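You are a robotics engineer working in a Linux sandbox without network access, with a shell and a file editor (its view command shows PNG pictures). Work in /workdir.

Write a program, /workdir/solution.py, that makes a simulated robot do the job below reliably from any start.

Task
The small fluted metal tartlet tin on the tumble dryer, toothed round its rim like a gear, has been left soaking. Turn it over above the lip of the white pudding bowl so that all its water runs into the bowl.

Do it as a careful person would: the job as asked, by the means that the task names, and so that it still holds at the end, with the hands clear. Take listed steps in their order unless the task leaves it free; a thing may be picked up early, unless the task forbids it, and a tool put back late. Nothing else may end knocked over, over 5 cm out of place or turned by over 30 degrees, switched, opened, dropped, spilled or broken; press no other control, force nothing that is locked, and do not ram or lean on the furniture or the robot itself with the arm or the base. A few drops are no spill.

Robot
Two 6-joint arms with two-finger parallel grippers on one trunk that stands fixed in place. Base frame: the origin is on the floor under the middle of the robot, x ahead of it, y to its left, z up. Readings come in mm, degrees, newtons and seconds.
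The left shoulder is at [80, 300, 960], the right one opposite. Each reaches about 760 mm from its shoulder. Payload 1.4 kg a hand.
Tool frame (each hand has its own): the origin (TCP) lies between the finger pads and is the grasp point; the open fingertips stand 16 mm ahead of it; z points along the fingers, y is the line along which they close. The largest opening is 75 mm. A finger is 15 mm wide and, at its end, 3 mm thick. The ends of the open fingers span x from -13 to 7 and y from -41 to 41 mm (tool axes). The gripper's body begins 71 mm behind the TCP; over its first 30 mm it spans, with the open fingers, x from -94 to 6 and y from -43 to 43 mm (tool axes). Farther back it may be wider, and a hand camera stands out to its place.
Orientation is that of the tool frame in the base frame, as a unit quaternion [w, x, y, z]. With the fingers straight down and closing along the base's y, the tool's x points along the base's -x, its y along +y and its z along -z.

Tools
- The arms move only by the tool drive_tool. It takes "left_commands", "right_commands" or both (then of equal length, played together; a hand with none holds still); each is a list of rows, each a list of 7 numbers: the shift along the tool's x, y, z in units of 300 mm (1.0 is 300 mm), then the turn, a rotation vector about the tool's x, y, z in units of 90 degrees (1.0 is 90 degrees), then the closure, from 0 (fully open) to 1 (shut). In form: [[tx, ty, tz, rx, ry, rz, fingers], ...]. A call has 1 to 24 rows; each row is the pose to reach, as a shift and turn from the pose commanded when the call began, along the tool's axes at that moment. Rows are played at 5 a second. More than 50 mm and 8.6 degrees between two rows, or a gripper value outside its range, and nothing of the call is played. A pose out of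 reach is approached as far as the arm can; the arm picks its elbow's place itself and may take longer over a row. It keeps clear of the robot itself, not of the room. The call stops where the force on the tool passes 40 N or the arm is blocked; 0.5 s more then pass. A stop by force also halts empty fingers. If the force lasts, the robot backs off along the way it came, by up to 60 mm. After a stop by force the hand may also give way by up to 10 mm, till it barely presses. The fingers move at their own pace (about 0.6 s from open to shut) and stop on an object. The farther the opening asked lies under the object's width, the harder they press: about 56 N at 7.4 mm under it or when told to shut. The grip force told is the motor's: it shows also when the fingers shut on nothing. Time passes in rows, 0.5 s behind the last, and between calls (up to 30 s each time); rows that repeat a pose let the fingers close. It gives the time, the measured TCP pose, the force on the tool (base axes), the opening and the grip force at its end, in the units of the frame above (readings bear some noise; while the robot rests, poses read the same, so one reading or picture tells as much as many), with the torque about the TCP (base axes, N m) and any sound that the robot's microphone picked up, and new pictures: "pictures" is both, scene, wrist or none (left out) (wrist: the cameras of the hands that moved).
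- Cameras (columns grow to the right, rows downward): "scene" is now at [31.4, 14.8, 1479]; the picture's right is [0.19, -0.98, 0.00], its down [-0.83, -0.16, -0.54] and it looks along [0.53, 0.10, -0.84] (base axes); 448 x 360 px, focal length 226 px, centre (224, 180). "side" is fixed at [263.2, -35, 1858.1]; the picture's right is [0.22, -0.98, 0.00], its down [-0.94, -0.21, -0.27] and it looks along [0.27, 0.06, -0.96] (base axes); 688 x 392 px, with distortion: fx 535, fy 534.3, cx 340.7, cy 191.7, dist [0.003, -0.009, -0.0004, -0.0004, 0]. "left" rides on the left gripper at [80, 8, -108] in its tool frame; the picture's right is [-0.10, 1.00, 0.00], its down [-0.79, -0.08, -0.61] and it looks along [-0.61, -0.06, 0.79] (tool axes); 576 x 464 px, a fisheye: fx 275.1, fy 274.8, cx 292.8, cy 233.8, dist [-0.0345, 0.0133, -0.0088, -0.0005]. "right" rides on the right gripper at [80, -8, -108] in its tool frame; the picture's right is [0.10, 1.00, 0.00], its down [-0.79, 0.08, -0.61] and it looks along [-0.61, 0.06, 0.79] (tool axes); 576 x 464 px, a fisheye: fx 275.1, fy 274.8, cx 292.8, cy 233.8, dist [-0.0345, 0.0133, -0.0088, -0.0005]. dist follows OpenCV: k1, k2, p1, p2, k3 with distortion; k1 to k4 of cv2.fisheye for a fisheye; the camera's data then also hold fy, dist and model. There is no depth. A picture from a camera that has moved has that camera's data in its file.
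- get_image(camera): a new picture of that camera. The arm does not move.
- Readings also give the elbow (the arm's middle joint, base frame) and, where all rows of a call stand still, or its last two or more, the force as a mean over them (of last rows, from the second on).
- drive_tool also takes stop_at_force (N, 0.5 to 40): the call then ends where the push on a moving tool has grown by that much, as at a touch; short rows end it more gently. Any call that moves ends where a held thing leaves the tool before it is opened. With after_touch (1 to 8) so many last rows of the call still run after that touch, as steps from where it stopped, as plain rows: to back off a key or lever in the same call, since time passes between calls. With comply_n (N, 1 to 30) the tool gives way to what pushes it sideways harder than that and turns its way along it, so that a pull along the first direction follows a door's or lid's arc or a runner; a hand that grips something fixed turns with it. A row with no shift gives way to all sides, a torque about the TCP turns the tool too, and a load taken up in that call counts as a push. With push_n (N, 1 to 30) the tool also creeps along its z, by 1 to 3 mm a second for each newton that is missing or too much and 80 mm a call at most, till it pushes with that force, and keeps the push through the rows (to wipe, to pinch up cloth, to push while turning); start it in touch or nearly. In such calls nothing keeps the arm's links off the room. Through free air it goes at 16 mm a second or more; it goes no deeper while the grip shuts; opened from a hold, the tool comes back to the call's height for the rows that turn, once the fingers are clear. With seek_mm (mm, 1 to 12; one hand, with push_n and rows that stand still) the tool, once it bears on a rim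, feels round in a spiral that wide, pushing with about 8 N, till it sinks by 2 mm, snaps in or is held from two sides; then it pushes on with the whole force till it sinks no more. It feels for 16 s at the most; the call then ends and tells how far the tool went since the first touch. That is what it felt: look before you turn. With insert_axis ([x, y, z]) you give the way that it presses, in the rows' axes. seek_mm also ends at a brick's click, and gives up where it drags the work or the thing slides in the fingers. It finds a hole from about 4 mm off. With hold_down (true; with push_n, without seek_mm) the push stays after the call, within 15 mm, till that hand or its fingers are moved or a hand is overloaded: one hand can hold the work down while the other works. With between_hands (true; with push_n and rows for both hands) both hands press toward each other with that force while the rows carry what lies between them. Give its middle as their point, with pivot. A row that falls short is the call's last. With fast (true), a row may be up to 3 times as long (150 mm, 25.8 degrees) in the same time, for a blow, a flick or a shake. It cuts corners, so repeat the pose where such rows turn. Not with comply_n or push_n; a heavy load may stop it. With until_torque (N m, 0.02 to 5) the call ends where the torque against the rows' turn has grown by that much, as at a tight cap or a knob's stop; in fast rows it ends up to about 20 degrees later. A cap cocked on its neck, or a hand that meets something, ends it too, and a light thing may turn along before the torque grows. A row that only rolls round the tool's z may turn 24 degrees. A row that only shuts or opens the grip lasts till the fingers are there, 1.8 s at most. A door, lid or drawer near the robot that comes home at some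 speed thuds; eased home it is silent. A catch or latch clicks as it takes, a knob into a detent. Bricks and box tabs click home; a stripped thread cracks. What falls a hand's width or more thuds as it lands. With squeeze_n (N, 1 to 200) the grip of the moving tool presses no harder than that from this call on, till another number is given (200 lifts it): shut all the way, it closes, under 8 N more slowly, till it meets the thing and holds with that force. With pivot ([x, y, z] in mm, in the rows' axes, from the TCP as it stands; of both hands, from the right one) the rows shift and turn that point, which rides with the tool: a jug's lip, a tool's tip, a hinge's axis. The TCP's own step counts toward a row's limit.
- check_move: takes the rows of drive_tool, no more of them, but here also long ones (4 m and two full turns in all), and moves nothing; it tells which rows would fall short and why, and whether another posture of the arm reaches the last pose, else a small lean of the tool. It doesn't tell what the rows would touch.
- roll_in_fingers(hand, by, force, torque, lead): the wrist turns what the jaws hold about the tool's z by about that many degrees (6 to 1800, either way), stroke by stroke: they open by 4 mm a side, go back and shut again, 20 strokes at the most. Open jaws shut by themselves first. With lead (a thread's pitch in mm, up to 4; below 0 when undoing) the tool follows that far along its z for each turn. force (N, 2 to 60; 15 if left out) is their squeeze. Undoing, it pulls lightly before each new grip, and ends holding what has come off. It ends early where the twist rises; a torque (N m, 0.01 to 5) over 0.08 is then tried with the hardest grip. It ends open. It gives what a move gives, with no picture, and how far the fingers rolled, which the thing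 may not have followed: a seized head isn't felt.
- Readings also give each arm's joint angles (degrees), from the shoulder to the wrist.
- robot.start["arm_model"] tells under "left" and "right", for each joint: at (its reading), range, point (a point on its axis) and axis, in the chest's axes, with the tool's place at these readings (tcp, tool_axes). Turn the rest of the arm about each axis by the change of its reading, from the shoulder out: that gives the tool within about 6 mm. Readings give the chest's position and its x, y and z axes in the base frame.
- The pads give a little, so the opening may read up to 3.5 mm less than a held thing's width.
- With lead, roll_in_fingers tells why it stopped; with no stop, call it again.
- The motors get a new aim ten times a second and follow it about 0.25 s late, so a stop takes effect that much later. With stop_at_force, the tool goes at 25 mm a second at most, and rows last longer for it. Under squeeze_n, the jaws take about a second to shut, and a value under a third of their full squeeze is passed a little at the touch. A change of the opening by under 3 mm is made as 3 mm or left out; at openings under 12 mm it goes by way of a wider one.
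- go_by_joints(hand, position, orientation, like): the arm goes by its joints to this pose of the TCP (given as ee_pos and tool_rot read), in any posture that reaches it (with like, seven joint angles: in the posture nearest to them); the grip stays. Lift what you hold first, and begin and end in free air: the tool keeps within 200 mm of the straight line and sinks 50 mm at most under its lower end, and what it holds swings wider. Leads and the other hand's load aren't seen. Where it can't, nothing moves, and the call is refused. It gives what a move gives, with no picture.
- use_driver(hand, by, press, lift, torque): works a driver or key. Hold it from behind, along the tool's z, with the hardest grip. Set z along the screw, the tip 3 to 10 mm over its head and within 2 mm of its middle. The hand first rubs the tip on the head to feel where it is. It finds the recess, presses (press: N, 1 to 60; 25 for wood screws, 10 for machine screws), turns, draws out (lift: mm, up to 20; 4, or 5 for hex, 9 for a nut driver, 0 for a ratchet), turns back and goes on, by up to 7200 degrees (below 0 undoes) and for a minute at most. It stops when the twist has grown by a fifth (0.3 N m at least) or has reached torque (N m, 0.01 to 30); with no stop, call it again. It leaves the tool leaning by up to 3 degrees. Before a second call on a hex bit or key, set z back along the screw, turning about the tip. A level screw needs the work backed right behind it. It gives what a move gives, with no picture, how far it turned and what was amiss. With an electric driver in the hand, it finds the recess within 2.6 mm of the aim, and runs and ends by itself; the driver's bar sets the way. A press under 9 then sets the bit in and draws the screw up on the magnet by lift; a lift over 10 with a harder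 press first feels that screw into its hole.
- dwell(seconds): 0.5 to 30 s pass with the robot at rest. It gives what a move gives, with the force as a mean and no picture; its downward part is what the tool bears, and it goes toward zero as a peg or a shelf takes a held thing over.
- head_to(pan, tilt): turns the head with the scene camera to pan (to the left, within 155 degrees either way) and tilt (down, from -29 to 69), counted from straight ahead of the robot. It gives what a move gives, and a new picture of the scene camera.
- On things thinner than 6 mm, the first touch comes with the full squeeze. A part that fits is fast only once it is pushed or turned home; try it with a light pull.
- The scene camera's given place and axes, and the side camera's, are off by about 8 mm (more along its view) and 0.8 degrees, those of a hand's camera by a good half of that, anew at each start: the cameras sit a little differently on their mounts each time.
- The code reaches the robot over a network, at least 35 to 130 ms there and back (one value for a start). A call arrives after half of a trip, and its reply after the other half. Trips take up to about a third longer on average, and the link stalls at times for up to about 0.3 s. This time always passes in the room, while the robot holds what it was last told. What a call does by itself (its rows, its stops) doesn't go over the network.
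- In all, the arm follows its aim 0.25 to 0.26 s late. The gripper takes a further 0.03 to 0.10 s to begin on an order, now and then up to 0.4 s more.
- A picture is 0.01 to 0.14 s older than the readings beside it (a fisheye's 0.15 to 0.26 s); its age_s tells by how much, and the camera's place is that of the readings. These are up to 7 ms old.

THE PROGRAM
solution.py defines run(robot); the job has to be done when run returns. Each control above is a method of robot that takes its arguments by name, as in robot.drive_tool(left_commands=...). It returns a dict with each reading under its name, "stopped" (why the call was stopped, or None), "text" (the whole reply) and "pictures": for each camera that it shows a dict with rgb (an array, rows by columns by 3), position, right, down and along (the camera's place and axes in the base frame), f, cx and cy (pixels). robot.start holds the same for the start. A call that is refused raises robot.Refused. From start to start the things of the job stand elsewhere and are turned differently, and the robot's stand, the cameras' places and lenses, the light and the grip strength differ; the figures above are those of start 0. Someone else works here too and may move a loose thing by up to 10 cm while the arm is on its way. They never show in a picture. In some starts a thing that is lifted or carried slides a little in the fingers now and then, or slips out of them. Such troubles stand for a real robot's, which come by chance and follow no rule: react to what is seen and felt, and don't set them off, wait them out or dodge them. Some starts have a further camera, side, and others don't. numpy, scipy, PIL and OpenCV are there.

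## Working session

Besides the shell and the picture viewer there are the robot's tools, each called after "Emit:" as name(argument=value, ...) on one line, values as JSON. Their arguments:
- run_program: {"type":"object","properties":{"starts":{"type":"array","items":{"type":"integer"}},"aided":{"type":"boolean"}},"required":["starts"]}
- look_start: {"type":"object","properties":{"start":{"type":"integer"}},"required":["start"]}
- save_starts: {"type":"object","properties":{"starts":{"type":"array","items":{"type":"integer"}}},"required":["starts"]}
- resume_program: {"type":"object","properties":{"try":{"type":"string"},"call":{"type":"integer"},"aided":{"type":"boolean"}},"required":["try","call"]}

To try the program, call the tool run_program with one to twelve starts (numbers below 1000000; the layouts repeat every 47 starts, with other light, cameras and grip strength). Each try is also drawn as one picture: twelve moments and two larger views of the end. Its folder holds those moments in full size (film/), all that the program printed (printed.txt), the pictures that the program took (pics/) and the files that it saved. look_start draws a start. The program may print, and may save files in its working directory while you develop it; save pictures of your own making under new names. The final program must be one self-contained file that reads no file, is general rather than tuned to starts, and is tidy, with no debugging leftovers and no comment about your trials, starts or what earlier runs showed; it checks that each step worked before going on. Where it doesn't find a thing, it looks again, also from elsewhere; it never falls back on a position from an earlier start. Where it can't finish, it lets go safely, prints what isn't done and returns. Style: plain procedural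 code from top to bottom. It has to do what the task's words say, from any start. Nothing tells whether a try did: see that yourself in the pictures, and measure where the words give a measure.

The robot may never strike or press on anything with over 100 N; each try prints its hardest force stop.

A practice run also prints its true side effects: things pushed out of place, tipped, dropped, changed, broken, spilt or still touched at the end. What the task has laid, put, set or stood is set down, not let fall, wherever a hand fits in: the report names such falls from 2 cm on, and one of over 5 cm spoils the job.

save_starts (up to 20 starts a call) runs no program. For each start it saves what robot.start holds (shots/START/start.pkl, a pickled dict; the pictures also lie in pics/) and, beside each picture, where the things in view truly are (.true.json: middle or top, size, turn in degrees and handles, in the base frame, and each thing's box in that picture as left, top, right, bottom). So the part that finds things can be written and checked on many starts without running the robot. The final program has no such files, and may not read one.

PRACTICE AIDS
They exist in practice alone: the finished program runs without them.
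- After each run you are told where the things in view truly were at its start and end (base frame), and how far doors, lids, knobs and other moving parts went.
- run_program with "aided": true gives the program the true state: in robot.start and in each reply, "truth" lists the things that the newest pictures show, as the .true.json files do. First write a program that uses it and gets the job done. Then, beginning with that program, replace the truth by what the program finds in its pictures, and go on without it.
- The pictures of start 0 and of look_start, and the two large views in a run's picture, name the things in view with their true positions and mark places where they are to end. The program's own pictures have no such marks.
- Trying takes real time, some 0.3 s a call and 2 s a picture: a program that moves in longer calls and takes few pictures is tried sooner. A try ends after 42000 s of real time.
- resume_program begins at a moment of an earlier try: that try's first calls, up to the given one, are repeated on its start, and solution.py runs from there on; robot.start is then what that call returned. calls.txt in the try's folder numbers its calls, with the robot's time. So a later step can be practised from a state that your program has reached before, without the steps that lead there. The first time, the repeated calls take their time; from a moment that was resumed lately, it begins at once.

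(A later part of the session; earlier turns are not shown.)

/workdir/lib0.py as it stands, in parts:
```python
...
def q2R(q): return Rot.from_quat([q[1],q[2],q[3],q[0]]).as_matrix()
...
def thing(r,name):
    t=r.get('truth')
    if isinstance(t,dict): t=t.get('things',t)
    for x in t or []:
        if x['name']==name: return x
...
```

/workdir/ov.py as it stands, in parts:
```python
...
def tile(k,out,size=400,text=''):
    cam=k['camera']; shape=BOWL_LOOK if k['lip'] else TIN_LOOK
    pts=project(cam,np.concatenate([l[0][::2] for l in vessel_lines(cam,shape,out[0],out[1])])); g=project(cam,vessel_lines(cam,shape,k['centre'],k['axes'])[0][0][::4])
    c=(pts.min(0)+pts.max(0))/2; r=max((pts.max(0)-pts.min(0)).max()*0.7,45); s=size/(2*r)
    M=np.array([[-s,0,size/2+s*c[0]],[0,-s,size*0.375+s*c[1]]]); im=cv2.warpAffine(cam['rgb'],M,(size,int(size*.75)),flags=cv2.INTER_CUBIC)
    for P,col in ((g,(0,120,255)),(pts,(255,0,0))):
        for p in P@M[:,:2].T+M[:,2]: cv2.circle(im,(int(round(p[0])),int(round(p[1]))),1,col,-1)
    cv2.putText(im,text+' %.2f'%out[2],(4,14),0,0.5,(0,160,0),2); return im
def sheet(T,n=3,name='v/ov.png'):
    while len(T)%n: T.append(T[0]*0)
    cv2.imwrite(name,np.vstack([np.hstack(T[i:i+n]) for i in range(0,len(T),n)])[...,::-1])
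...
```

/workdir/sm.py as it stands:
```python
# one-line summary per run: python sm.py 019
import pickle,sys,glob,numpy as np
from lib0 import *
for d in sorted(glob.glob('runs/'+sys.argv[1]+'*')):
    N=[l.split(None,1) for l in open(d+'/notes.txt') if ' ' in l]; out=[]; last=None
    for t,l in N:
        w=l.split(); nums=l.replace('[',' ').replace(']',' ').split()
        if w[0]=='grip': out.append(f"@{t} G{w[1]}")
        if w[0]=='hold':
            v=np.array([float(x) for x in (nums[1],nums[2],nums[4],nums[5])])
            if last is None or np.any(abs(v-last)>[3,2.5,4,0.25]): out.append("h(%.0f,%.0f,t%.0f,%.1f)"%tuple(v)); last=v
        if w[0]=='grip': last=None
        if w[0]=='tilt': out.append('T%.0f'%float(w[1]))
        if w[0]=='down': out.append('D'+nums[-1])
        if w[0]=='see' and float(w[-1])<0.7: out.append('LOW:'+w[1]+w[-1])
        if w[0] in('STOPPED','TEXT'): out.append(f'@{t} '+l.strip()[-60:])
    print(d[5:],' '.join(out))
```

View /workdir/v/ov.png

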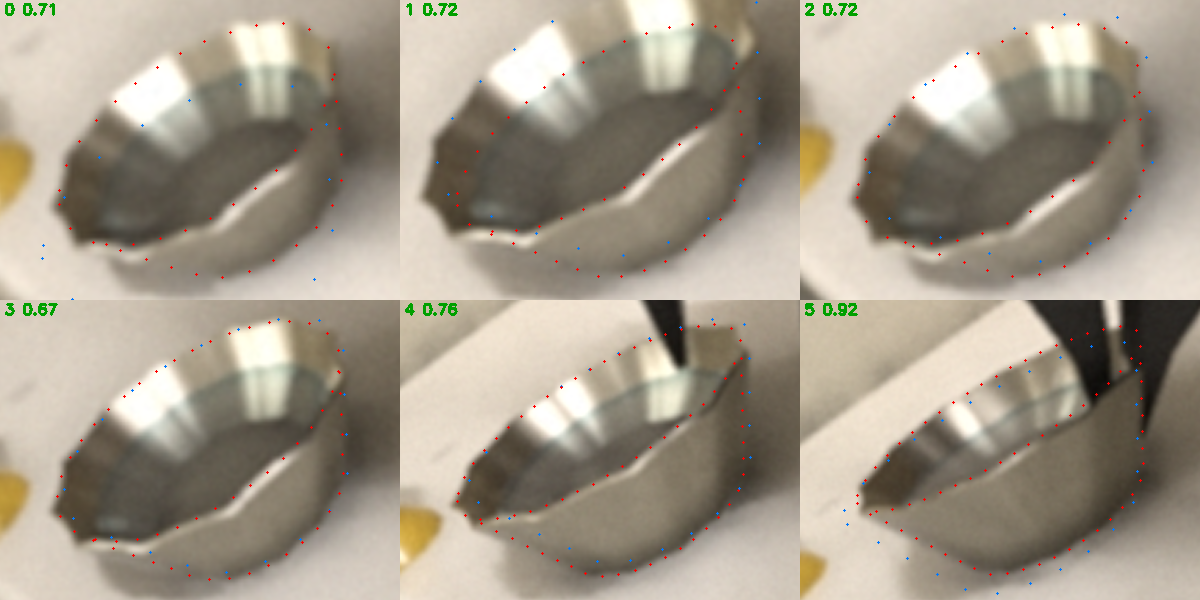

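Emit:
run_program(starts=[108,167,168,169,170,171,172,173], aided=true)

```text
start 108: the program ran to its end; ended at 157 s after 106 calls; force stops 0; side effects: none; picture: runs/022_start108/film.png
truly, at the start (base frame, mm): tartlet tin middle [608.0, 48.0, 863.0], turned 20.0 degrees; pudding bowl middle [600.0, -255.0, 880.0], turned 40.0 degrees; washing machine start button middle [414.0, 295.0, 760.0], slid to -0.0 (shut 0.0, open 2.0); tumble dryer start button middle [394.0, -335.0, 760.0], slid to -0.0 (shut 0.0, open 2.0); tumble dryer power button middle [394.0, -230.0, 760.0], slid to -0.0 (shut 0.0, open 2.0); washing machine power button middle [414.0, 400.0, 760.0], slid to -0.0 (shut 0.0, open 2.0); tumble dryer water tank middle [468.0, 108.0, 768.0], slid to 0.0 (shut 0.0, open 200.0); tumble dryer program dial middle [386.0, -75.0, 776.0], turned to -0.0 degrees (shut 0.0, open 315.0); washing machine program dial middle [406.0, 555.0, 776.0], turned to -0.0 degrees (shut 0.0, open 315.0); sock middle [669.0, 398.0, 855.0], its own corners (two of the hem, then the upper outer ends) [[526.0, 527.0, 859.0], [603.0, 336.0, 852.0], [850.0, 313.0, 853.0], [849.0, 393.0, 855.0]], the middle of its top edge [621.0, 418.0, 852.0], 100% lying open; egg cup middle [720.0, 139.0, 877.0], turned -180.0 degrees
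truly, at the end (base frame, mm): tartlet tin middle [619.0, 43.0, 863.0], turned -6.0 degrees; pudding bowl middle [600.0, -255.0, 880.0], turned 40.0 degrees; washing machine power button middle [414.0, 400.0, 760.0], slid to -0.0 (shut 0.0, open 2.0); washing machine start button middle [414.0, 295.0, 760.0], slid to -0.0 (shut 0.0, open 2.0); washing machine program dial middle [406.0, 555.0, 776.0], turned to -0.0 degrees (shut 0.0, open 315.0); sock middle [669.0, 398.0, 855.0], its own corners (two of the hem, then the upper outer ends) [[526.0, 527.0, 859.0], [603.0, 336.0, 852.0], [850.0, 313.0, 853.0], [849.0, 393.0, 855.0]], the middle of its top edge [621.0, 418.0, 852.0], 100% lying open; tumble dryer water tank middle [468.0, 108.0, 768.0], slid to 0.0 (shut 0.0, open 200.0); sock middle [669.0, 668.0, 855.0], its own corners (two of the hem, then the upper outer ends) [[526.0, 797.0, 859.0], [603.0, 606.0, 852.0], [850.0, 583.0, 853.0], [849.0, 663.0, 855.0]], the middle of its top edge [621.0, 688.0, 852.0], 100% lying open; tumble dryer program dial middle [386.0, -75.0, 776.0], turned to -0.0 degrees (shut 0.0, open 315.0)
truly, parts that move: washing machine start button slides from 0 (shut) to 2 (open) mm: -0 at the start, -0 to -0 on the way, -0 at the end; tumble dryer start button slides from 0 (shut) to 2 (open) mm: -0 at the start, -0 to -0 on the way, -0 at the end; tumble dryer power button slides from 0 (shut) to 2 (open) mm: -0 at the start, -0 to -0 on the way, -0 at the end; washing machine power button slides from 0 (shut) to 2 (open) mm: -0 at the start, -0 to -0 on the way, -0 at the end; tumble dryer water tank slides from 0 (shut) to 200 (open) mm: 0 at the start, 0 to 0 on the way, 0 at the end; tumble dryer program dial turns from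 0 (shut) to 315 (open) degrees: -0 at the start, -0 to -0 on the way, -0 at the end; washing machine program dial turns from 0 (shut) to 315 (open) degrees: -0 at the start, -0 to -0 on the way, -0 at the end
Done.

start 167: the program ran to its end; ended at 149 s after 104 calls; force stops 0; side effects: none; picture: runs/022_start167/film.png
truly, at the start (base frame, mm): tartlet tin middle [520.0, 137.0, 863.0], turned -78.0 degrees; pudding bowl middle [607.0, -19.0, 880.0], turned 35.0 degrees; tumble dryer start button middle [444.0, -285.0, 760.0], slid to -0.0 (shut 0.0, open 2.0); washing machine start button middle [464.0, 345.0, 760.0], slid to -0.0 (shut 0.0, open 2.0); tumble dryer power button middle [444.0, -180.0, 760.0], slid to -0.0 (shut 0.0, open 2.0); washing machine power button middle [464.0, 450.0, 760.0], slid to -0.0 (shut 0.0, open 2.0); tumble dryer water tank middle [518.0, 158.0, 768.0], slid to 0.0 (shut 0.0, open 200.0); tumble dryer program dial middle [436.0, -25.0, 776.0], turned to -0.0 degrees (shut 0.0, open 315.0); egg cup middle [680.0, 150.0, 877.0], turned -180.0 degrees; washing machine program dial middle [456.0, 605.0, 776.0], turned to -0.0 degrees (shut 0.0, open 315.0); sock middle [719.0, 448.0, 855.0], its own corners (two of the hem, then the upper outer ends) [[576.0, 577.0, 859.0], [653.0, 386.0, 852.0], [900.0, 363.0, 853.0], [899.0, 443.0, 855.0]], the middle of its top edge [671.0, 468.0, 852.0], 100% lying open
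truly, at the end (base frame, mm): tartlet tin middle [528.0, 140.0, 863.0], turned -85.0 degrees; pudding bowl middle [607.0, -19.0, 880.0], turned 35.0 degrees; washing machine power button middle [464.0, 450.0, 760.0], slid to -0.0 (shut 0.0, open 2.0); washing machine start button middle [464.0, 345.0, 760.0], slid to -0.0 (shut 0.0, open 2.0); tumble dryer start button middle [444.0, -285.0, 760.0], slid to -0.0 (shut 0.0, open 2.0); washing machine program dial middle [456.0, 605.0, 776.0], turned to -0.0 degrees (shut 0.0, open 315.0); tumble dryer power button middle [444.0, -180.0, 760.0], slid to -0.0 (shut 0.0, open 2.0); sock middle [719.0, 448.0, 855.0], its own corners (two of the hem, then the upper outer ends) [[576.0, 577.0, 859.0], [653.0, 386.0, 852.0], [900.0, 363.0, 853.0], [899.0, 443.0, 855.0]], the middle of its top edge [671.0, 468.0, 852.0], 100% lying open; tumble dryer water tank middle [518.0, 158.0, 768.0], slid to 0.0 (shut 0.0, open 200.0); egg cup middle [680.0, 150.0, 877.0], turned -180.0 degrees
truly, parts that move: tumble dryer start button slides from 0 (shut) to 2 (open) mm: -0 at the start, -0 to -0 on the way, -0 at the end; washing machine start button slides from 0 (shut) to 2 (open) mm: -0 at the start, -0 to -0 on the way, -0 at the end; tumble dryer power button slides from 0 (shut) to 2 (open) mm: -0 at the start, -0 to -0 on the way, -0 at the end; washing machine power button slides from 0 (shut) to 2 (open) mm: -0 at the start, -0 to -0 on the way, -0 at the end; tumble dryer water tank slides from 0 (shut) to 200 (open) mm: 0 at the start, 0 to 0 on the way, 0 at the end; tumble dryer program dial turns from 0 (shut) to 315 (open) degrees: -0 at the start, -0 to -0 on the way, -0 at the end; washing machine program dial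 turns from 0 (shut) to 315 (open) degrees: -0 at the start, -0 to -0 on the way, -0 at the end
Done.

start 168: the program ran to its end; ended at 133 s after 92 calls; force stops 0; side effects: none; picture: runs/022_start168/film.png
truly, at the start (base frame, mm): tartlet tin middle [516.0, 219.0, 863.0], turned -161.0 degrees; pudding bowl middle [542.0, -140.0, 880.0], turned 125.0 degrees; tumble dryer start button middle [394.0, -285.0, 760.0], slid to -0.0 (shut 0.0, open 2.0); washing machine start button middle [414.0, 345.0, 760.0], slid to -0.0 (shut 0.0, open 2.0); tumble dryer power button middle [394.0, -180.0, 760.0], slid to -0.0 (shut 0.0, open 2.0); washing machine power button middle [414.0, 450.0, 760.0], slid to -0.0 (shut 0.0, open 2.0); tumble dryer water tank middle [468.0, 158.0, 768.0], slid to 0.0 (shut 0.0, open 200.0); tumble dryer program dial middle [386.0, -25.0, 776.0], turned to -0.0 degrees (shut 0.0, open 315.0); sock middle [669.0, 448.0, 855.0], its own corners (two of the hem, then the upper outer ends) [[526.0, 577.0, 859.0], [603.0, 386.0, 852.0], [850.0, 363.0, 853.0], [849.0, 443.0, 855.0]], the middle of its top edge [621.0, 468.0, 852.0], 100% lying open; washing machine program dial middle [406.0, 605.0, 776.0], turned to -0.0 degrees (shut 0.0, open 315.0); egg cup middle [720.0, 217.0, 877.0], turned -180.0 degrees
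truly, at the end (base frame, mm): tartlet tin middle [523.0, 219.0, 863.0], turned -163.0 degrees; pudding bowl middle [542.0, -140.0, 880.0], turned 125.0 degrees; washing machine power button middle [414.0, 450.0, 760.0], slid to -0.0 (shut 0.0, open 2.0); washing machine start button middle [414.0, 345.0, 760.0], slid to -0.0 (shut 0.0, open 2.0); tumble dryer start button middle [394.0, -285.0, 760.0], slid to -0.0 (shut 0.0, open 2.0); washing machine program dial middle [406.0, 605.0, 776.0], turned to -0.0 degrees (shut 0.0, open 315.0); sock middle [669.0, 448.0, 855.0], its own corners (two of the hem, then the upper outer ends) [[526.0, 577.0, 859.0], [603.0, 386.0, 852.0], [850.0, 363.0, 853.0], [849.0, 443.0, 855.0]], the middle of its top edge [621.0, 468.0, 852.0], 100% lying open; tumble dryer power button middle [394.0, -180.0, 760.0], slid to -0.0 (shut 0.0, open 2.0); tumble dryer water tank middle [468.0, 158.0, 768.0], slid to 0.0 (shut 0.0, open 200.0); egg cup middle [720.0, 217.0, 877.0], turned -180.0 degrees
truly, parts that move: tumble dryer start button slides from 0 (shut) to 2 (open) mm: -0 at the start, -0 to -0 on the way, -0 at the end; washing machine start button slides from 0 (shut) to 2 (open) mm: -0 at the start, -0 to -0 on the way, -0 at the end; tumble dryer power button slides from 0 (shut) to 2 (open) mm: -0 at the start, -0 to -0 on the way, -0 at the end; washing machine power button slides from 0 (shut) to 2 (open) mm: -0 at the start, -0 to -0 on the way, -0 at the end; tumble dryer water tank slides from 0 (shut) to 200 (open) mm: 0 at the start, 0 to 0 on the way, 0 at the end; tumble dryer program dial turns from 0 (shut) to 315 (open) degrees: -0 at the start, -0 to -0 on the way, -0 at the end; washing machine program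 dial turns from 0 (shut) to 315 (open) degrees: -0 at the start, -0 to -0 on the way, -0 at the end
Done.

start 169: the program ran to its end; ended at 143 s after 98 calls; force stops 0; side effects: none; picture: runs/022_start169/film.png
truly, at the start (base frame, mm): tartlet tin middle [628.0, 171.0, 863.0], turned 47.0 degrees; pudding bowl middle [608.0, -1.0, 880.0], turned 178.0 degrees; tumble dryer start button middle [394.0, -335.0, 760.0], slid to -0.0 (shut 0.0, open 2.0); washing machine start button middle [414.0, 295.0, 760.0], slid to -0.0 (shut 0.0, open 2.0); tumble dryer power button middle [394.0, -230.0, 760.0], slid to -0.0 (shut 0.0, open 2.0); washing machine power button middle [414.0, 400.0, 760.0], slid to -0.0 (shut 0.0, open 2.0); tumble dryer water tank middle [468.0, 108.0, 768.0], slid to 0.0 (shut 0.0, open 200.0); tumble dryer program dial middle [386.0, -75.0, 776.0], turned to -0.0 degrees (shut 0.0, open 315.0); washing machine program dial middle [406.0, 555.0, 776.0], turned to -0.0 degrees (shut 0.0, open 315.0); sock middle [669.0, 398.0, 855.0], its own corners (two of the hem, then the upper outer ends) [[526.0, 527.0, 859.0], [603.0, 336.0, 852.0], [850.0, 313.0, 853.0], [849.0, 393.0, 855.0]], the middle of its top edge [621.0, 418.0, 852.0], 100% lying open; egg cup middle [720.0, 172.0, 877.0], turned -180.0 degrees
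truly, at the end (base frame, mm): tartlet tin middle [639.0, 163.0, 863.0], turned 46.0 degrees; pudding bowl middle [608.0, -1.0, 880.0], turned 178.0 degrees; washing machine power button middle [414.0, 400.0, 760.0], slid to -0.0 (shut 0.0, open 2.0); washing machine start button middle [414.0, 295.0, 760.0], slid to -0.0 (shut 0.0, open 2.0); tumble dryer start button middle [394.0, -335.0, 760.0], slid to -0.0 (shut 0.0, open 2.0); washing machine program dial middle [406.0, 555.0, 776.0], turned to -0.0 degrees (shut 0.0, open 315.0); sock middle [669.0, 398.0, 855.0], its own corners (two of the hem, then the upper outer ends) [[526.0, 527.0, 859.0], [603.0, 336.0, 852.0], [850.0, 313.0, 853.0], [849.0, 393.0, 855.0]], the middle of its top edge [621.0, 418.0, 852.0], 100% lying open; tumble dryer power button middle [394.0, -230.0, 760.0], slid to -0.0 (shut 0.0, open 2.0); tumble dryer water tank middle [468.0, 108.0, 768.0], slid to 0.0 (shut 0.0, open 200.0); egg cup middle [720.0, 172.0, 877.0], turned -180.0 degrees; sock middle [669.0, 668.0, 855.0], its own corners (two of the hem, then the upper outer ends) [[526.0, 797.0, 859.0], [603.0, 606.0, 852.0], [850.0, 583.0, 853.0], [849.0, 663.0, 855.0]], the middle of its top edge [621.0, 688.0, 852.0], 100% lying open; tumble dryer program dial middle [386.0, -75.0, 776.0], turned to -0.0 degrees (shut 0.0, open 315.0)
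truly, parts that move: tumble dryer start button slides from 0 (shut) to 2 (open) mm: -0 at the start, -0 to -0 on the way, -0 at the end; washing machine start button slides from 0 (shut) to 2 (open) mm: -0 at the start, -0 to -0 on the way, -0 at the end; tumble dryer power button slides from 0 (shut) to 2 (open) mm: -0 at the start, -0 to -0 on the way, -0 at the end; washing machine power button slides from 0 (shut) to 2 (open) mm: -0 at the start, -0 to -0 on the way, -0 at the end; tumble dryer water tank slides from 0 (shut) to 200 (open) mm: 0 at the start, 0 to 0 on the way, 0 at the end; tumble dryer program dial turns from 0 (shut) to 315 (open) degrees: -0 at the start, -0 to -0 on the way, -0 at the end; washing machine program dial turns from 0 (shut) to 315 (open) degrees: -0 at the start, -0 to -0 on the way, -0 at the end
Done.

start 170: the program ran to its end; ended at 146 s after 108 calls; force stops 0; side effects: none; picture: runs/022_start170/film.png
truly, at the start (base frame, mm): tartlet tin middle [539.0, -77.0, 863.0], turned 24.0 degrees; pudding bowl middle [658.0, -219.0, 880.0], turned -8.0 degrees; tumble dryer start button middle [394.0, -235.0, 760.0], slid to -0.0 (shut 0.0, open 2.0); washing machine start button middle [414.0, 395.0, 760.0], slid to -0.0 (shut 0.0, open 2.0); tumble dryer water tank middle [468.0, 208.0, 768.0], slid to 0.0 (shut 0.0, open 200.0); tumble dryer power button middle [394.0, -130.0, 760.0], slid to -0.0 (shut 0.0, open 2.0); washing machine power button middle [414.0, 500.0, 760.0], slid to -0.0 (shut 0.0, open 2.0); tumble dryer program dial middle [386.0, 25.0, 776.0], turned to -0.0 degrees (shut 0.0, open 315.0); sock middle [669.0, 498.0, 855.0], its own corners (two of the hem, then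 the upper outer ends) [[526.0, 627.0, 859.0], [603.0, 436.0, 852.0], [850.0, 413.0, 853.0], [849.0, 493.0, 855.0]], the middle of its top edge [621.0, 518.0, 852.0], 100% lying open; washing machine program dial middle [406.0, 655.0, 776.0], turned to -0.0 degrees (shut 0.0, open 315.0); egg cup middle [720.0, 55.0, 877.0], turned -180.0 degrees
truly, at the end (base frame, mm): tartlet tin middle [555.0, -77.0, 863.0], turned -11.0 degrees; pudding bowl middle [658.0, -219.0, 880.0], turned -8.0 degrees; washing machine start button middle [414.0, 395.0, 760.0], slid to -0.0 (shut 0.0, open 2.0); washing machine power button middle [414.0, 500.0, 760.0], slid to -0.0 (shut 0.0, open 2.0); tumble dryer start button middle [394.0, -235.0, 760.0], slid to -0.0 (shut 0.0, open 2.0); tumble dryer water tank middle [468.0, 208.0, 768.0], slid to 0.0 (shut 0.0, open 200.0); sock middle [669.0, 498.0, 855.0], its own corners (two of the hem, then the upper outer ends) [[526.0, 627.0, 859.0], [603.0, 436.0, 852.0], [850.0, 413.0, 853.0], [849.0, 493.0, 855.0]], the middle of its top edge [621.0, 518.0, 852.0], 100% lying open; washing machine program dial middle [406.0, 655.0, 776.0], turned to -0.0 degrees (shut 0.0, open 315.0); tumble dryer power button middle [394.0, -130.0, 760.0], slid to -0.0 (shut 0.0, open 2.0)
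truly, parts that move: tumble dryer start button slides from 0 (shut) to 2 (open) mm: -0 at the start, -0 to -0 on the way, -0 at the end; washing machine start button slides from 0 (shut) to 2 (open) mm: -0 at the start, -0 to -0 on the way, -0 at the end; tumble dryer water tank slides from 0 (shut) to 200 (open) mm: 0 at the start, 0 to 0 on the way, 0 at the end; tumble dryer power button slides from 0 (shut) to 2 (open) mm: -0 at the start, -0 to -0 on the way, -0 at the end; washing machine power button slides from 0 (shut) to 2 (open) mm: -0 at the start, -0 to -0 on the way, -0 at the end; tumble dryer program dial turns from 0 (shut) to 315 (open) degrees: -0 at the start, -0 to -0 on the way, -0 at the end; washing machine program dial turns from 0 (shut) to 315 (open) degrees: -0 at the start, -0 to -0 on the way, -0 at the end
Done.

start 171: the program ran to its end; ended at 140 s after 93 calls; force stops 0; side effects: none; picture: runs/022_start171/film.png
truly, at the start (base frame, mm): tartlet tin middle [476.0, 83.0, 863.0], turned 179.0 degrees; pudding bowl middle [425.0, -95.0, 880.0], turned 76.0 degrees; tumble dryer water tank middle [418.0, 208.0, 768.0], slid to 0.0 (shut 0.0, open 200.0); tumble dryer start button middle [344.0, -235.0, 760.0], slid to -0.0 (shut 0.0, open 2.0); washing machine start button middle [364.0, 395.0, 760.0], slid to -0.0 (shut 0.0, open 2.0); egg cup middle [586.0, 200.0, 877.0], turned -180.0 degrees; tumble dryer power button middle [344.0, -130.0, 760.0], slid to -0.0 (shut 0.0, open 2.0); washing machine power button middle [364.0, 500.0, 760.0], slid to -0.0 (shut 0.0, open 2.0); sock middle [619.0, 498.0, 855.0], its own corners (two of the hem, then the upper outer ends) [[476.0, 627.0, 859.0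], [553.0, 436.0, 852.0], [800.0, 413.0, 853.0], [799.0, 493.0, 855.0]], the middle of its top edge [571.0, 518.0, 852.0], 100% lying open; tumble dryer program dial middle [336.0, 25.0, 776.0], turned to -0.0 degrees (shut 0.0, open 315.0); washing machine program dial middle [356.0, 655.0, 776.0], turned to -0.0 degrees (shut 0.0, open 315.0)
truly, at the end (base frame, mm): tartlet tin middle [480.0, 80.0, 863.0], turned 174.0 degrees; pudding bowl middle [425.0, -95.0, 880.0], turned 76.0 degrees; washing machine start button middle [364.0, 395.0, 760.0], slid to -0.0 (shut 0.0, open 2.0); washing machine power button middle [364.0, 500.0, 760.0], slid to -0.0 (shut 0.0, open 2.0); sock middle [619.0, 498.0, 855.0], its own corners (two of the hem, then the upper outer ends) [[476.0, 627.0, 859.0], [553.0, 436.0, 852.0], [800.0, 413.0, 853.0], [799.0, 493.0, 855.0]], the middle of its top edge [571.0, 518.0, 852.0], 100% lying open; egg cup middle [586.0, 200.0, 877.0], turned -180.0 degrees; tumble dryer water tank middle [418.0, 208.0, 768.0], slid to 0.0 (shut 0.0, open 200.0); washing machine program dial middle [356.0, 655.0, 776.0], turned to -0.0 degrees (shut 0.0, open 315.0); tumble dryer power button middle [344.0, -130.0, 760.0], slid to -0.0 (shut 0.0, open 2.0)
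truly, parts that move: tumble dryer water tank slides from 0 (shut) to 200 (open) mm: 0 at the start, 0 to 0 on the way, 0 at the end; tumble dryer start button slides from 0 (shut) to 2 (open) mm: -0 at the start, -0 to -0 on the way, -0 at the end; washing machine start button slides from 0 (shut) to 2 (open) mm: -0 at the start, -0 to -0 on the way, -0 at the end; tumble dryer power button slides from 0 (shut) to 2 (open) mm: -0 at the start, -0 to -0 on the way, -0 at the end; washing machine power button slides from 0 (shut) to 2 (open) mm: -0 at the start, -0 to -0 on the way, -0 at the end; tumble dryer program dial turns from 0 (shut) to 315 (open) degrees: -0 at the start, -0 to -0 on the way, -0 at the end; washing machine program dial turns from 0 (shut) to 315 (open) degrees: -0 at the start, -0 to -0 on the way, -0 at the end; tumble dryer door turns from 0 (shut) to 130 (open) degrees: 0 at the start, 0 to 0 on the way, 0 at the end
Trouble: the tin isn't where it was seen
Done.

start 172: the program ran to its end; ended at 125 s after 81 calls; force stops 0; side effects: none; picture: runs/022_start172/film.png
truly, at the start (base frame, mm): tartlet tin middle [669.0, 179.0, 863.0], turned 25.0 degrees; pudding bowl middle [563.0, -143.0, 880.0], turned -106.0 degrees; tumble dryer start button middle [444.0, -235.0, 760.0], slid to -0.0 (shut 0.0, open 2.0); washing machine start button middle [464.0, 395.0, 760.0], slid to -0.0 (shut 0.0, open 2.0); tumble dryer water tank middle [518.0, 208.0, 768.0], slid to 0.0 (shut 0.0, open 200.0); tumble dryer power button middle [444.0, -130.0, 760.0], slid to -0.0 (shut 0.0, open 2.0); washing machine power button middle [464.0, 500.0, 760.0], slid to -0.0 (shut 0.0, open 2.0); tumble dryer program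 dial middle [436.0, 25.0, 776.0], turned to -0.0 degrees (shut 0.0, open 315.0); washing machine program dial middle [456.0, 655.0, 776.0], turned to -0.0 degrees (shut 0.0, open 315.0); sock middle [719.0, 498.0, 855.0], its own corners (two of the hem, then the upper outer ends) [[576.0, 627.0, 859.0], [653.0, 436.0, 852.0], [900.0, 413.0, 853.0], [899.0, 493.0, 855.0]], the middle of its top edge [671.0, 518.0, 852.0], 100% lying open; egg cup middle [807.0, 200.0, 877.0], turned -180.0 degrees
truly, at the end (base frame, mm): tartlet tin middle [673.0, 178.0, 863.0], turned 19.0 degrees; pudding bowl middle [563.0, -143.0, 880.0], turned -106.0 degrees; washing machine start button middle [464.0, 395.0, 760.0], slid to -0.0 (shut 0.0, open 2.0); washing machine power button middle [464.0, 500.0, 760.0], slid to -0.0 (shut 0.0, open 2.0); tumble dryer start button middle [444.0, -235.0, 760.0], slid to -0.0 (shut 0.0, open 2.0); tumble dryer water tank middle [518.0, 208.0, 768.0], slid to 0.0 (shut 0.0, open 200.0); washing machine program dial middle [456.0, 655.0, 776.0], turned to -0.0 degrees (shut 0.0, open 315.0); sock middle [719.0, 498.0, 855.0], its own corners (two of the hem, then the upper outer ends) [[576.0, 627.0, 859.0], [653.0, 436.0, 852.0], [900.0, 413.0, 853.0], [899.0, 493.0, 855.0]], the middle of its top edge [671.0, 518.0, 852.0], 100% lying open; tumble dryer power button middle [444.0, -130.0, 760.0], slid to -0.0 (shut 0.0, open 2.0)
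truly, parts that move: tumble dryer start button slides from 0 (shut) to 2 (open) mm: -0 at the start, -0 to -0 on the way, -0 at the end; washing machine start button slides from 0 (shut) to 2 (open) mm: -0 at the start, -0 to -0 on the way, -0 at the end; tumble dryer water tank slides from 0 (shut) to 200 (open) mm: 0 at the start, 0 to 0 on the way, 0 at the end; tumble dryer power button slides from 0 (shut) to 2 (open) mm: -0 at the start, -0 to -0 on the way, -0 at the end; washing machine power button slides from 0 (shut) to 2 (open) mm: -0 at the start, -0 to -0 on the way, -0 at the end; tumble dryer program dial turns from 0 (shut) to 315 (open) degrees: -0 at the start, -0 to -0 on the way, -0 at the end; washing machine program dial turns from 0 (shut) to 315 (open) degrees: -0 at the start, -0 to -0 on the way, -0 at the end
Done.

start 173: the program ran to its end; ended at 146 s after 97 calls; force stops 0; side effects: none; picture: runs/022_start173/film.png
truly, at the start (base frame, mm): tartlet tin middle [506.0, 169.0, 863.0], turned -65.0 degrees; pudding bowl middle [614.0, -123.0, 880.0], turned -80.0 degrees; tumble dryer start button middle [444.0, -285.0, 760.0], slid to -0.0 (shut 0.0, open 2.0); washing machine start button middle [464.0, 345.0, 760.0], slid to -0.0 (shut 0.0, open 2.0); tumble dryer power button middle [444.0, -180.0, 760.0], slid to -0.0 (shut 0.0, open 2.0); washing machine power button middle [464.0, 450.0, 760.0], slid to -0.0 (shut 0.0, open 2.0); tumble dryer water tank middle [518.0, 158.0, 768.0], slid to 0.0 (shut 0.0, open 200.0); tumble dryer program dial middle [436.0, -25.0, 776.0], turned to -0.0 degrees (shut 0.0, open 315.0); egg cup middle [673.0, 150.0, 877.0], turned -180.0 degrees; washing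 machine program dial middle [456.0, 605.0, 776.0], turned to -0.0 degrees (shut 0.0, open 315.0); sock middle [719.0, 448.0, 855.0], its own corners (two of the hem, then the upper outer ends) [[576.0, 577.0, 859.0], [653.0, 386.0, 852.0], [900.0, 363.0, 853.0], [899.0, 443.0, 855.0]], the middle of its top edge [671.0, 468.0, 852.0], 100% lying open
truly, at the end (base frame, mm): tartlet tin middle [510.0, 164.0, 863.0], turned -74.0 degrees; pudding bowl middle [614.0, -123.0, 880.0], turned -80.0 degrees; washing machine power button middle [464.0, 450.0, 760.0], slid to -0.0 (shut 0.0, open 2.0); washing machine start button middle [464.0, 345.0, 760.0], slid to -0.0 (shut 0.0, open 2.0); tumble dryer start button middle [444.0, -285.0, 760.0], slid to -0.0 (shut 0.0, open 2.0); washing machine program dial middle [456.0, 605.0, 776.0], turned to -0.0 degrees (shut 0.0, open 315.0); tumble dryer power button middle [444.0, -180.0, 760.0], slid to -0.0 (shut 0.0, open 2.0); sock middle [719.0, 448.0, 855.0], its own corners (two of the hem, then the upper outer ends) [[576.0, 577.0, 859.0], [653.0, 386.0, 852.0], [900.0, 363.0, 853.0], [899.0, 443.0, 855.0]], the middle of its top edge [671.0, 468.0, 852.0], 100% lying open; tumble dryer water tank middle [518.0, 158.0, 768.0], slid to 0.0 (shut 0.0, open 200.0); egg cup middle [673.0, 150.0, 877.0], turned -180.0 degrees
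truly, parts that move: tumble dryer start button slides from 0 (shut) to 2 (open) mm: -0 at the start, -0 to -0 on the way, -0 at the end; washing machine start button slides from 0 (shut) to 2 (open) mm: -0 at the start, -0 to -0 on the way, -0 at the end; tumble dryer power button slides from 0 (shut) to 2 (open) mm: -0 at the start, -0 to -0 on the way, -0 at the end; washing machine power button slides from 0 (shut) to 2 (open) mm: -0 at the start, -0 to -0 on the way, -0 at the end; tumble dryer water tank slides from 0 (shut) to 200 (open) mm: 0 at the start, 0 to 0 on the way, 0 at the end; tumble dryer program dial turns from 0 (shut) to 315 (open) degrees: -0 at the start, -0 to -0 on the way, -0 at the end; washing machine program dial turns from 0 (shut) to 315 (open) degrees: -0 at the start, -0 to -0 on the way, -0 at the end
Done.
```

```bash
cd /workdir; python sm.py 022; cat mk_tins.py t16.py
```

```text
022_start108 @28 G6.5 @48 G7.7 @68 G1.7 h(22,4,t0,1.7) h(26,1,t1,1.7) T129 h(28,-3,t1,1.7) D-0.2
022_start167 @48 G7.3 @66 G1.9 h(26,4,t6,1.9) h(26,4,t0,1.9) T135 h(26,4,t1,1.6) D1.
022_start168 @44 G1.7 h(27,1,t0,1.7) LOW:check_hold0.66 T144 LOW:check_hold0.63 LOW:check_hold0.64 D-1.7
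022_start169 @36 G7.4 @55 G1.6 h(26,4,t0,1.6) T133 D-0.1
022_start170 @31 G7.6 @48 G5.0 @67 G6.7 h(23,4,t0,6.7) h(27,3,t1,6.7) h(28,0,t0,1.7) T133 h(29,-4,t1,1.7) D-0.2
022_start171 @57 G1.8 h(26,4,t0,1.8) T130 D0.1
022_start172 @32 G2.0 h(26,2,t0,2.0) T140 h(26,2,t1,1.6) D-0.5
022_start173 @31 G7.5 @52 G1.7 h(25,4,t0,1.7) LOW:check_hold0.68 T140 D3.8
# collects logged tin looks with the true box in the picture -> tins.pkl
import pickle,glob,sys,cv2,numpy as np
from lib0 import thing
out=[]
for d in sorted(glob.glob('runs/0*')):
    if int(d[5:8])<9: continue
    try: L=pickle.load(open(d+'/log.pkl','rb'))
    except Exception: continue
    if not L or len(L[0])!=4: continue
    for n,st,k,r in L:
        if n=='get_image': rep=r
        if n=='locate' and not k['lip']:
            t=thing(rep,'tartlet tin')
            k=dict(k,hidden=np.packbits(k['hidden'])); out.append((d[5:],[s for s in st if s!='sight'][-1],k,r,t))
pickle.dump(out,open('tins.pkl','wb')); print(len(out)); print(out[-1][4])
# refit all logged tin looks; list those that differ from the logged fit or have a low share
from ov import *
from multiprocessing import Pool
np.set_printoptions(precision=0,suppress=True)
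D=pickle.load(open('tins.pkl','rb'))
def one(i):
    d,st,k,r,t=D[i]; h=np.unpackbits(k['hidden']).reshape(464,576).astype(np.float32)
    return locate(k['camera'],TIN_LOOK,k['centre'],k['axes'],70 if k['span']>50 else 28 if 'hold' in st else 50,h)
if __name__=='__main__':
    cv2.setNumThreads(1)
    with Pool(2) as p: O=p.map(one,range(len(D)))
    pickle.dump(O,open('tins_new.pkl','wb'))
    T=[]
    for i,((d,st,k,r,t),o) in enumerate(zip(D,O)):
        if np.linalg.norm(o[0]-r[0])>4 or o[2]<0.68: print(i,d,st,'old',r[0]-k['centre'],'%.2f'%r[2],'new',o[0]-k['centre'],'%.2f'%o[2]); T.append(tile(k,o,260,str(i)))
    print(np.percentile([o[2] for o in O],[0,5,25,50,75])*100)
    sheet(T[:30],5)
```

```bash
cd /workdir && cat > t19.py <<'E'
# pinch phase table
import pickle,sys,glob,numpy as np
from lib0 import *
rows=[]
for a in sys.argv[1:]:
  for d in sorted(glob.glob('runs/'+a+'*')):
    L=[e for e in pickle.load(open(d+'/log.pkl','rb')) if e[0]=='drive_tool']
    for (n,st,k,r),(n2,st2,k2,r2) in zip(L,L[1:]):
        h='right' if 'right_commands' in k2 else 'left'
        if 'work_fingers' in st2 and k2[h+'_commands'][-1][6]==1:
            T,U=thing(r,'tartlet tin'),thing(r2,'tartlet tin')
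            if not T or not U: continue
            M=q2R(r[h+'_tool_rot']); o=-np.sign(M[2,1])*M[:,1]; az=np.degrees(np.arctan2(o[1],o[0])); s=np.sign(M[2,1])
            o=np.array([o[0],o[1],0]); o/=np.linalg.norm(o); t=np.cross([0,0,1],o)*s; dv=np.array(U['centre'])-T['centre']
            f=lambda y:s*((az-y+30)%60-30)
            rows.append((f(T['yaw']),d[5:],'p%.0f'%np.degrees(np.arcsin(-M[2,2])),'after %.0f'%f(U['yaw']),'gap',r2[h+'_finger_gap'],'tilt',U['tilt'],'moved out %.0f fwd %.0f up %.0f'%(dv@o,dv@t,dv[2])))
for r in sorted(rows): print('%.0f'%r[0],*r[1:])
E
python t19.py 021 022; python - <<'E'
import pickle,glob
for d in sorted(glob.glob('/workdir/runs/02[12]*')):
    L=pickle.load(open(d+'/log.pkl','rb')); out=[]
    for n,st,k,r in L:
        if n!='drive_tool': continue
        h='right' if 'right_commands' in k else 'left'
        if k[h+'_commands'][-1][6]==1 and r[h+'_grasp_force']<30: out.append((r['time'],r[h+'_grasp_force'],r[h+'_finger_gap']))
    if out: print(d[-12:],out)
E
grep hold runs/022_start108/notes.txt | grep -v see; grep hold runs/022_start170/notes.txt | grep -v see
```

```text
-29 022_start168 p41 after -27 gap 1.7 tilt 2 moved out 0 fwd 1 up 0
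-26 022_start169 p48 after 29 gap 1.6 tilt 1 moved out 1 fwd 5 up 0
-25 022_start167 p46 after -28 gap 1.9 tilt 5 moved out -0 fwd 7 up 2
-25 022_start172 p41 after -30 gap 2.0 tilt 2 moved out 1 fwd 4 up 0
-24 022_start170 p48 after -22 gap 5.0 tilt 3 moved out -2 fwd 6 up 1
-15 022_start173 p44 after -6 gap 7.5 tilt 4 moved out 0 fwd 7 up 1
-13 021_start114 p41 after -26 gap 1.8 tilt 2 moved out 0 fwd 6 up 0
-9 022_start108 p46 after 1 gap 7.7 tilt 4 moved out 1 fwd 6 up 2
-7 022_start169 p48 after -1 gap 7.4 tilt 3 moved out -2 fwd 6 up 1
-7 022_start170 p48 after -1 gap 7.6 tilt 3 moved out -0 fwd 6 up 1
-6 022_start167 p46 after 0 gap 7.3 tilt 4 moved out -1 fwd 5 up 1
-3 021_start103 p39 after 1 gap 8.4 tilt 5 moved out 2 fwd 5 up 2
2 022_start170 p48 after 11 gap 6.7 tilt 2 moved out -0 fwd 5 up 0
4 021_start114 p42 after 11 gap 7.2 tilt 3 moved out 1 fwd 5 up 1
6 022_start108 p46 after 16 gap 6.5 tilt 1 moved out 3 fwd 4 up 0
14 021_start115 p44 after -29 gap 2.3 tilt 1 moved out 3 fwd 6 up 0
25 022_start108 p46 after -29 gap 1.7 tilt 3 moved out 1 fwd 4 up 1
25 021_start103 p20 after -30 gap 1.8 tilt 3 moved out 1 fwd 4 up 1
26 022_start171 p44 after -29 gap 1.8 tilt 0 moved out 1 fwd 6 up 1
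27 022_start173 p44 after 29 gap 1.7 tilt 2 moved out 4 fwd 6 up 0
68 hold [22.5  3.9] tilt 0.0 1.7
72 hold [26.3  1. ] tilt 0.62 1.7
75 hold [26.9  0.7] tilt 0.16 1.7
83 hold [26.9  0.7] tilt 0.06 1.7
83 hold [26.9  0.7] tilt 0.06 1.7
83 hold [26.9  0.7] tilt 0.06 1.7
83 hold [27.   0.7] tilt 0.06 1.7
89 hold [26.7  0.8] tilt 0.04 1.7
90 hold [26.7  0.6] tilt 1.09 1.7
125 hold [28.  -2.7] tilt 1.24 1.7
125 hold [27.9 -2.7] tilt 1.24 1.7
132 hold [28.1 -2.3] tilt 0.29 1.7
136 hold [28.1 -2.7] tilt 0.16 1.7
67 hold [23.1  3.9] tilt 0.0 6.7
71 hold [27.2  2.6] tilt 0.69 6.7
73 hold [27.3  2.5] tilt 0.75 6.7
78 hold [27.9  0.4] tilt 0.18 1.7
78 hold [27.9  0.4] tilt 0.18 1.7
78 hold [28.   0.4] tilt 0.18 1.7
78 hold [27.9  0.5] tilt 0.18 1.7
83 hold [27.7  0.4] tilt 0.32 1.7
84 hold [27.6  0.5] tilt 0.74 1.7
118 hold [28.9 -3.7] tilt 1.43 1.7
119 hold [29.1 -3.8] tilt 0.22 1.7
125 hold [29.  -3.8] tilt 0.14 1.7
128 hold [28.9 -3.7] tilt 0.33 1.7
```

```bash
cd /workdir && sed -i 's/if int(d\[5:8\])<9: continue/if int(d[5:8])<21: continue/' mk_tins.py && cp tins.pkl tins_side.pkl && python mk_tins.py && cat > t20.py <<'E'
from ov import *
np.set_printoptions(precision=0,suppress=True,linewidth=200)
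D=pickle.load(open('tins.pkl','rb')); T=[]; import collections
S=collections.defaultdict(list)
for i,(d,st,k,r,t) in enumerate(D):
    S[st].append(r[2])
    if st!='check_hold' and (r[2]<0.72 or (st=='approach' and np.linalg.norm(r[0]-k['centre'])>8)): print(i,d,st,r[0]-k['centre'],'%.2f'%r[2]); T.append(tile(k,r,300,str(i)))
for s in S: print(s,len(S[s]),np.percentile(S[s],[0,10,50,90])*100)
sheet(T[:16],4)
E
python t20.py
```

```text
210
{'name': 'tartlet tin', 'centre': [511.0, 165.0, 900.0], 'size': [66.0, 57.0, 25.0], 'yaw': -74.0, 'tilt': 2, 'foot_top_z': [886.0, 914.0]}
45 021_start115 confirm_tin [  4. -11.   6.] 0.71
46 021_start115 approach [ 20.  -3. -17.] 0.72
47 021_start115 confirm_tin [-1.  4.  0.] 0.72
48 021_start115 approach [-1.  2.  0.] 0.67
104 022_start168 approach [-8. -3. -6.] 0.72
120 022_start169 approach [ 1.  3. -1.] 0.71
122 022_start169 approach [  3. -10.   1.] 0.97
140 022_start170 approach [10. -6.  1.] 0.81
159 022_start171 approach [ 19. -10. -20.] 0.75
161 022_start171 approach [ 2.  5. -2.] 0.70
195 022_start173 approach [ 7. -4.  1.] 0.84
confirm_tin 20 [71. 72. 79. 81.]
approach 42 [67. 72. 79. 86.]
check_hold 148 [63. 79. 88. 97.]
```

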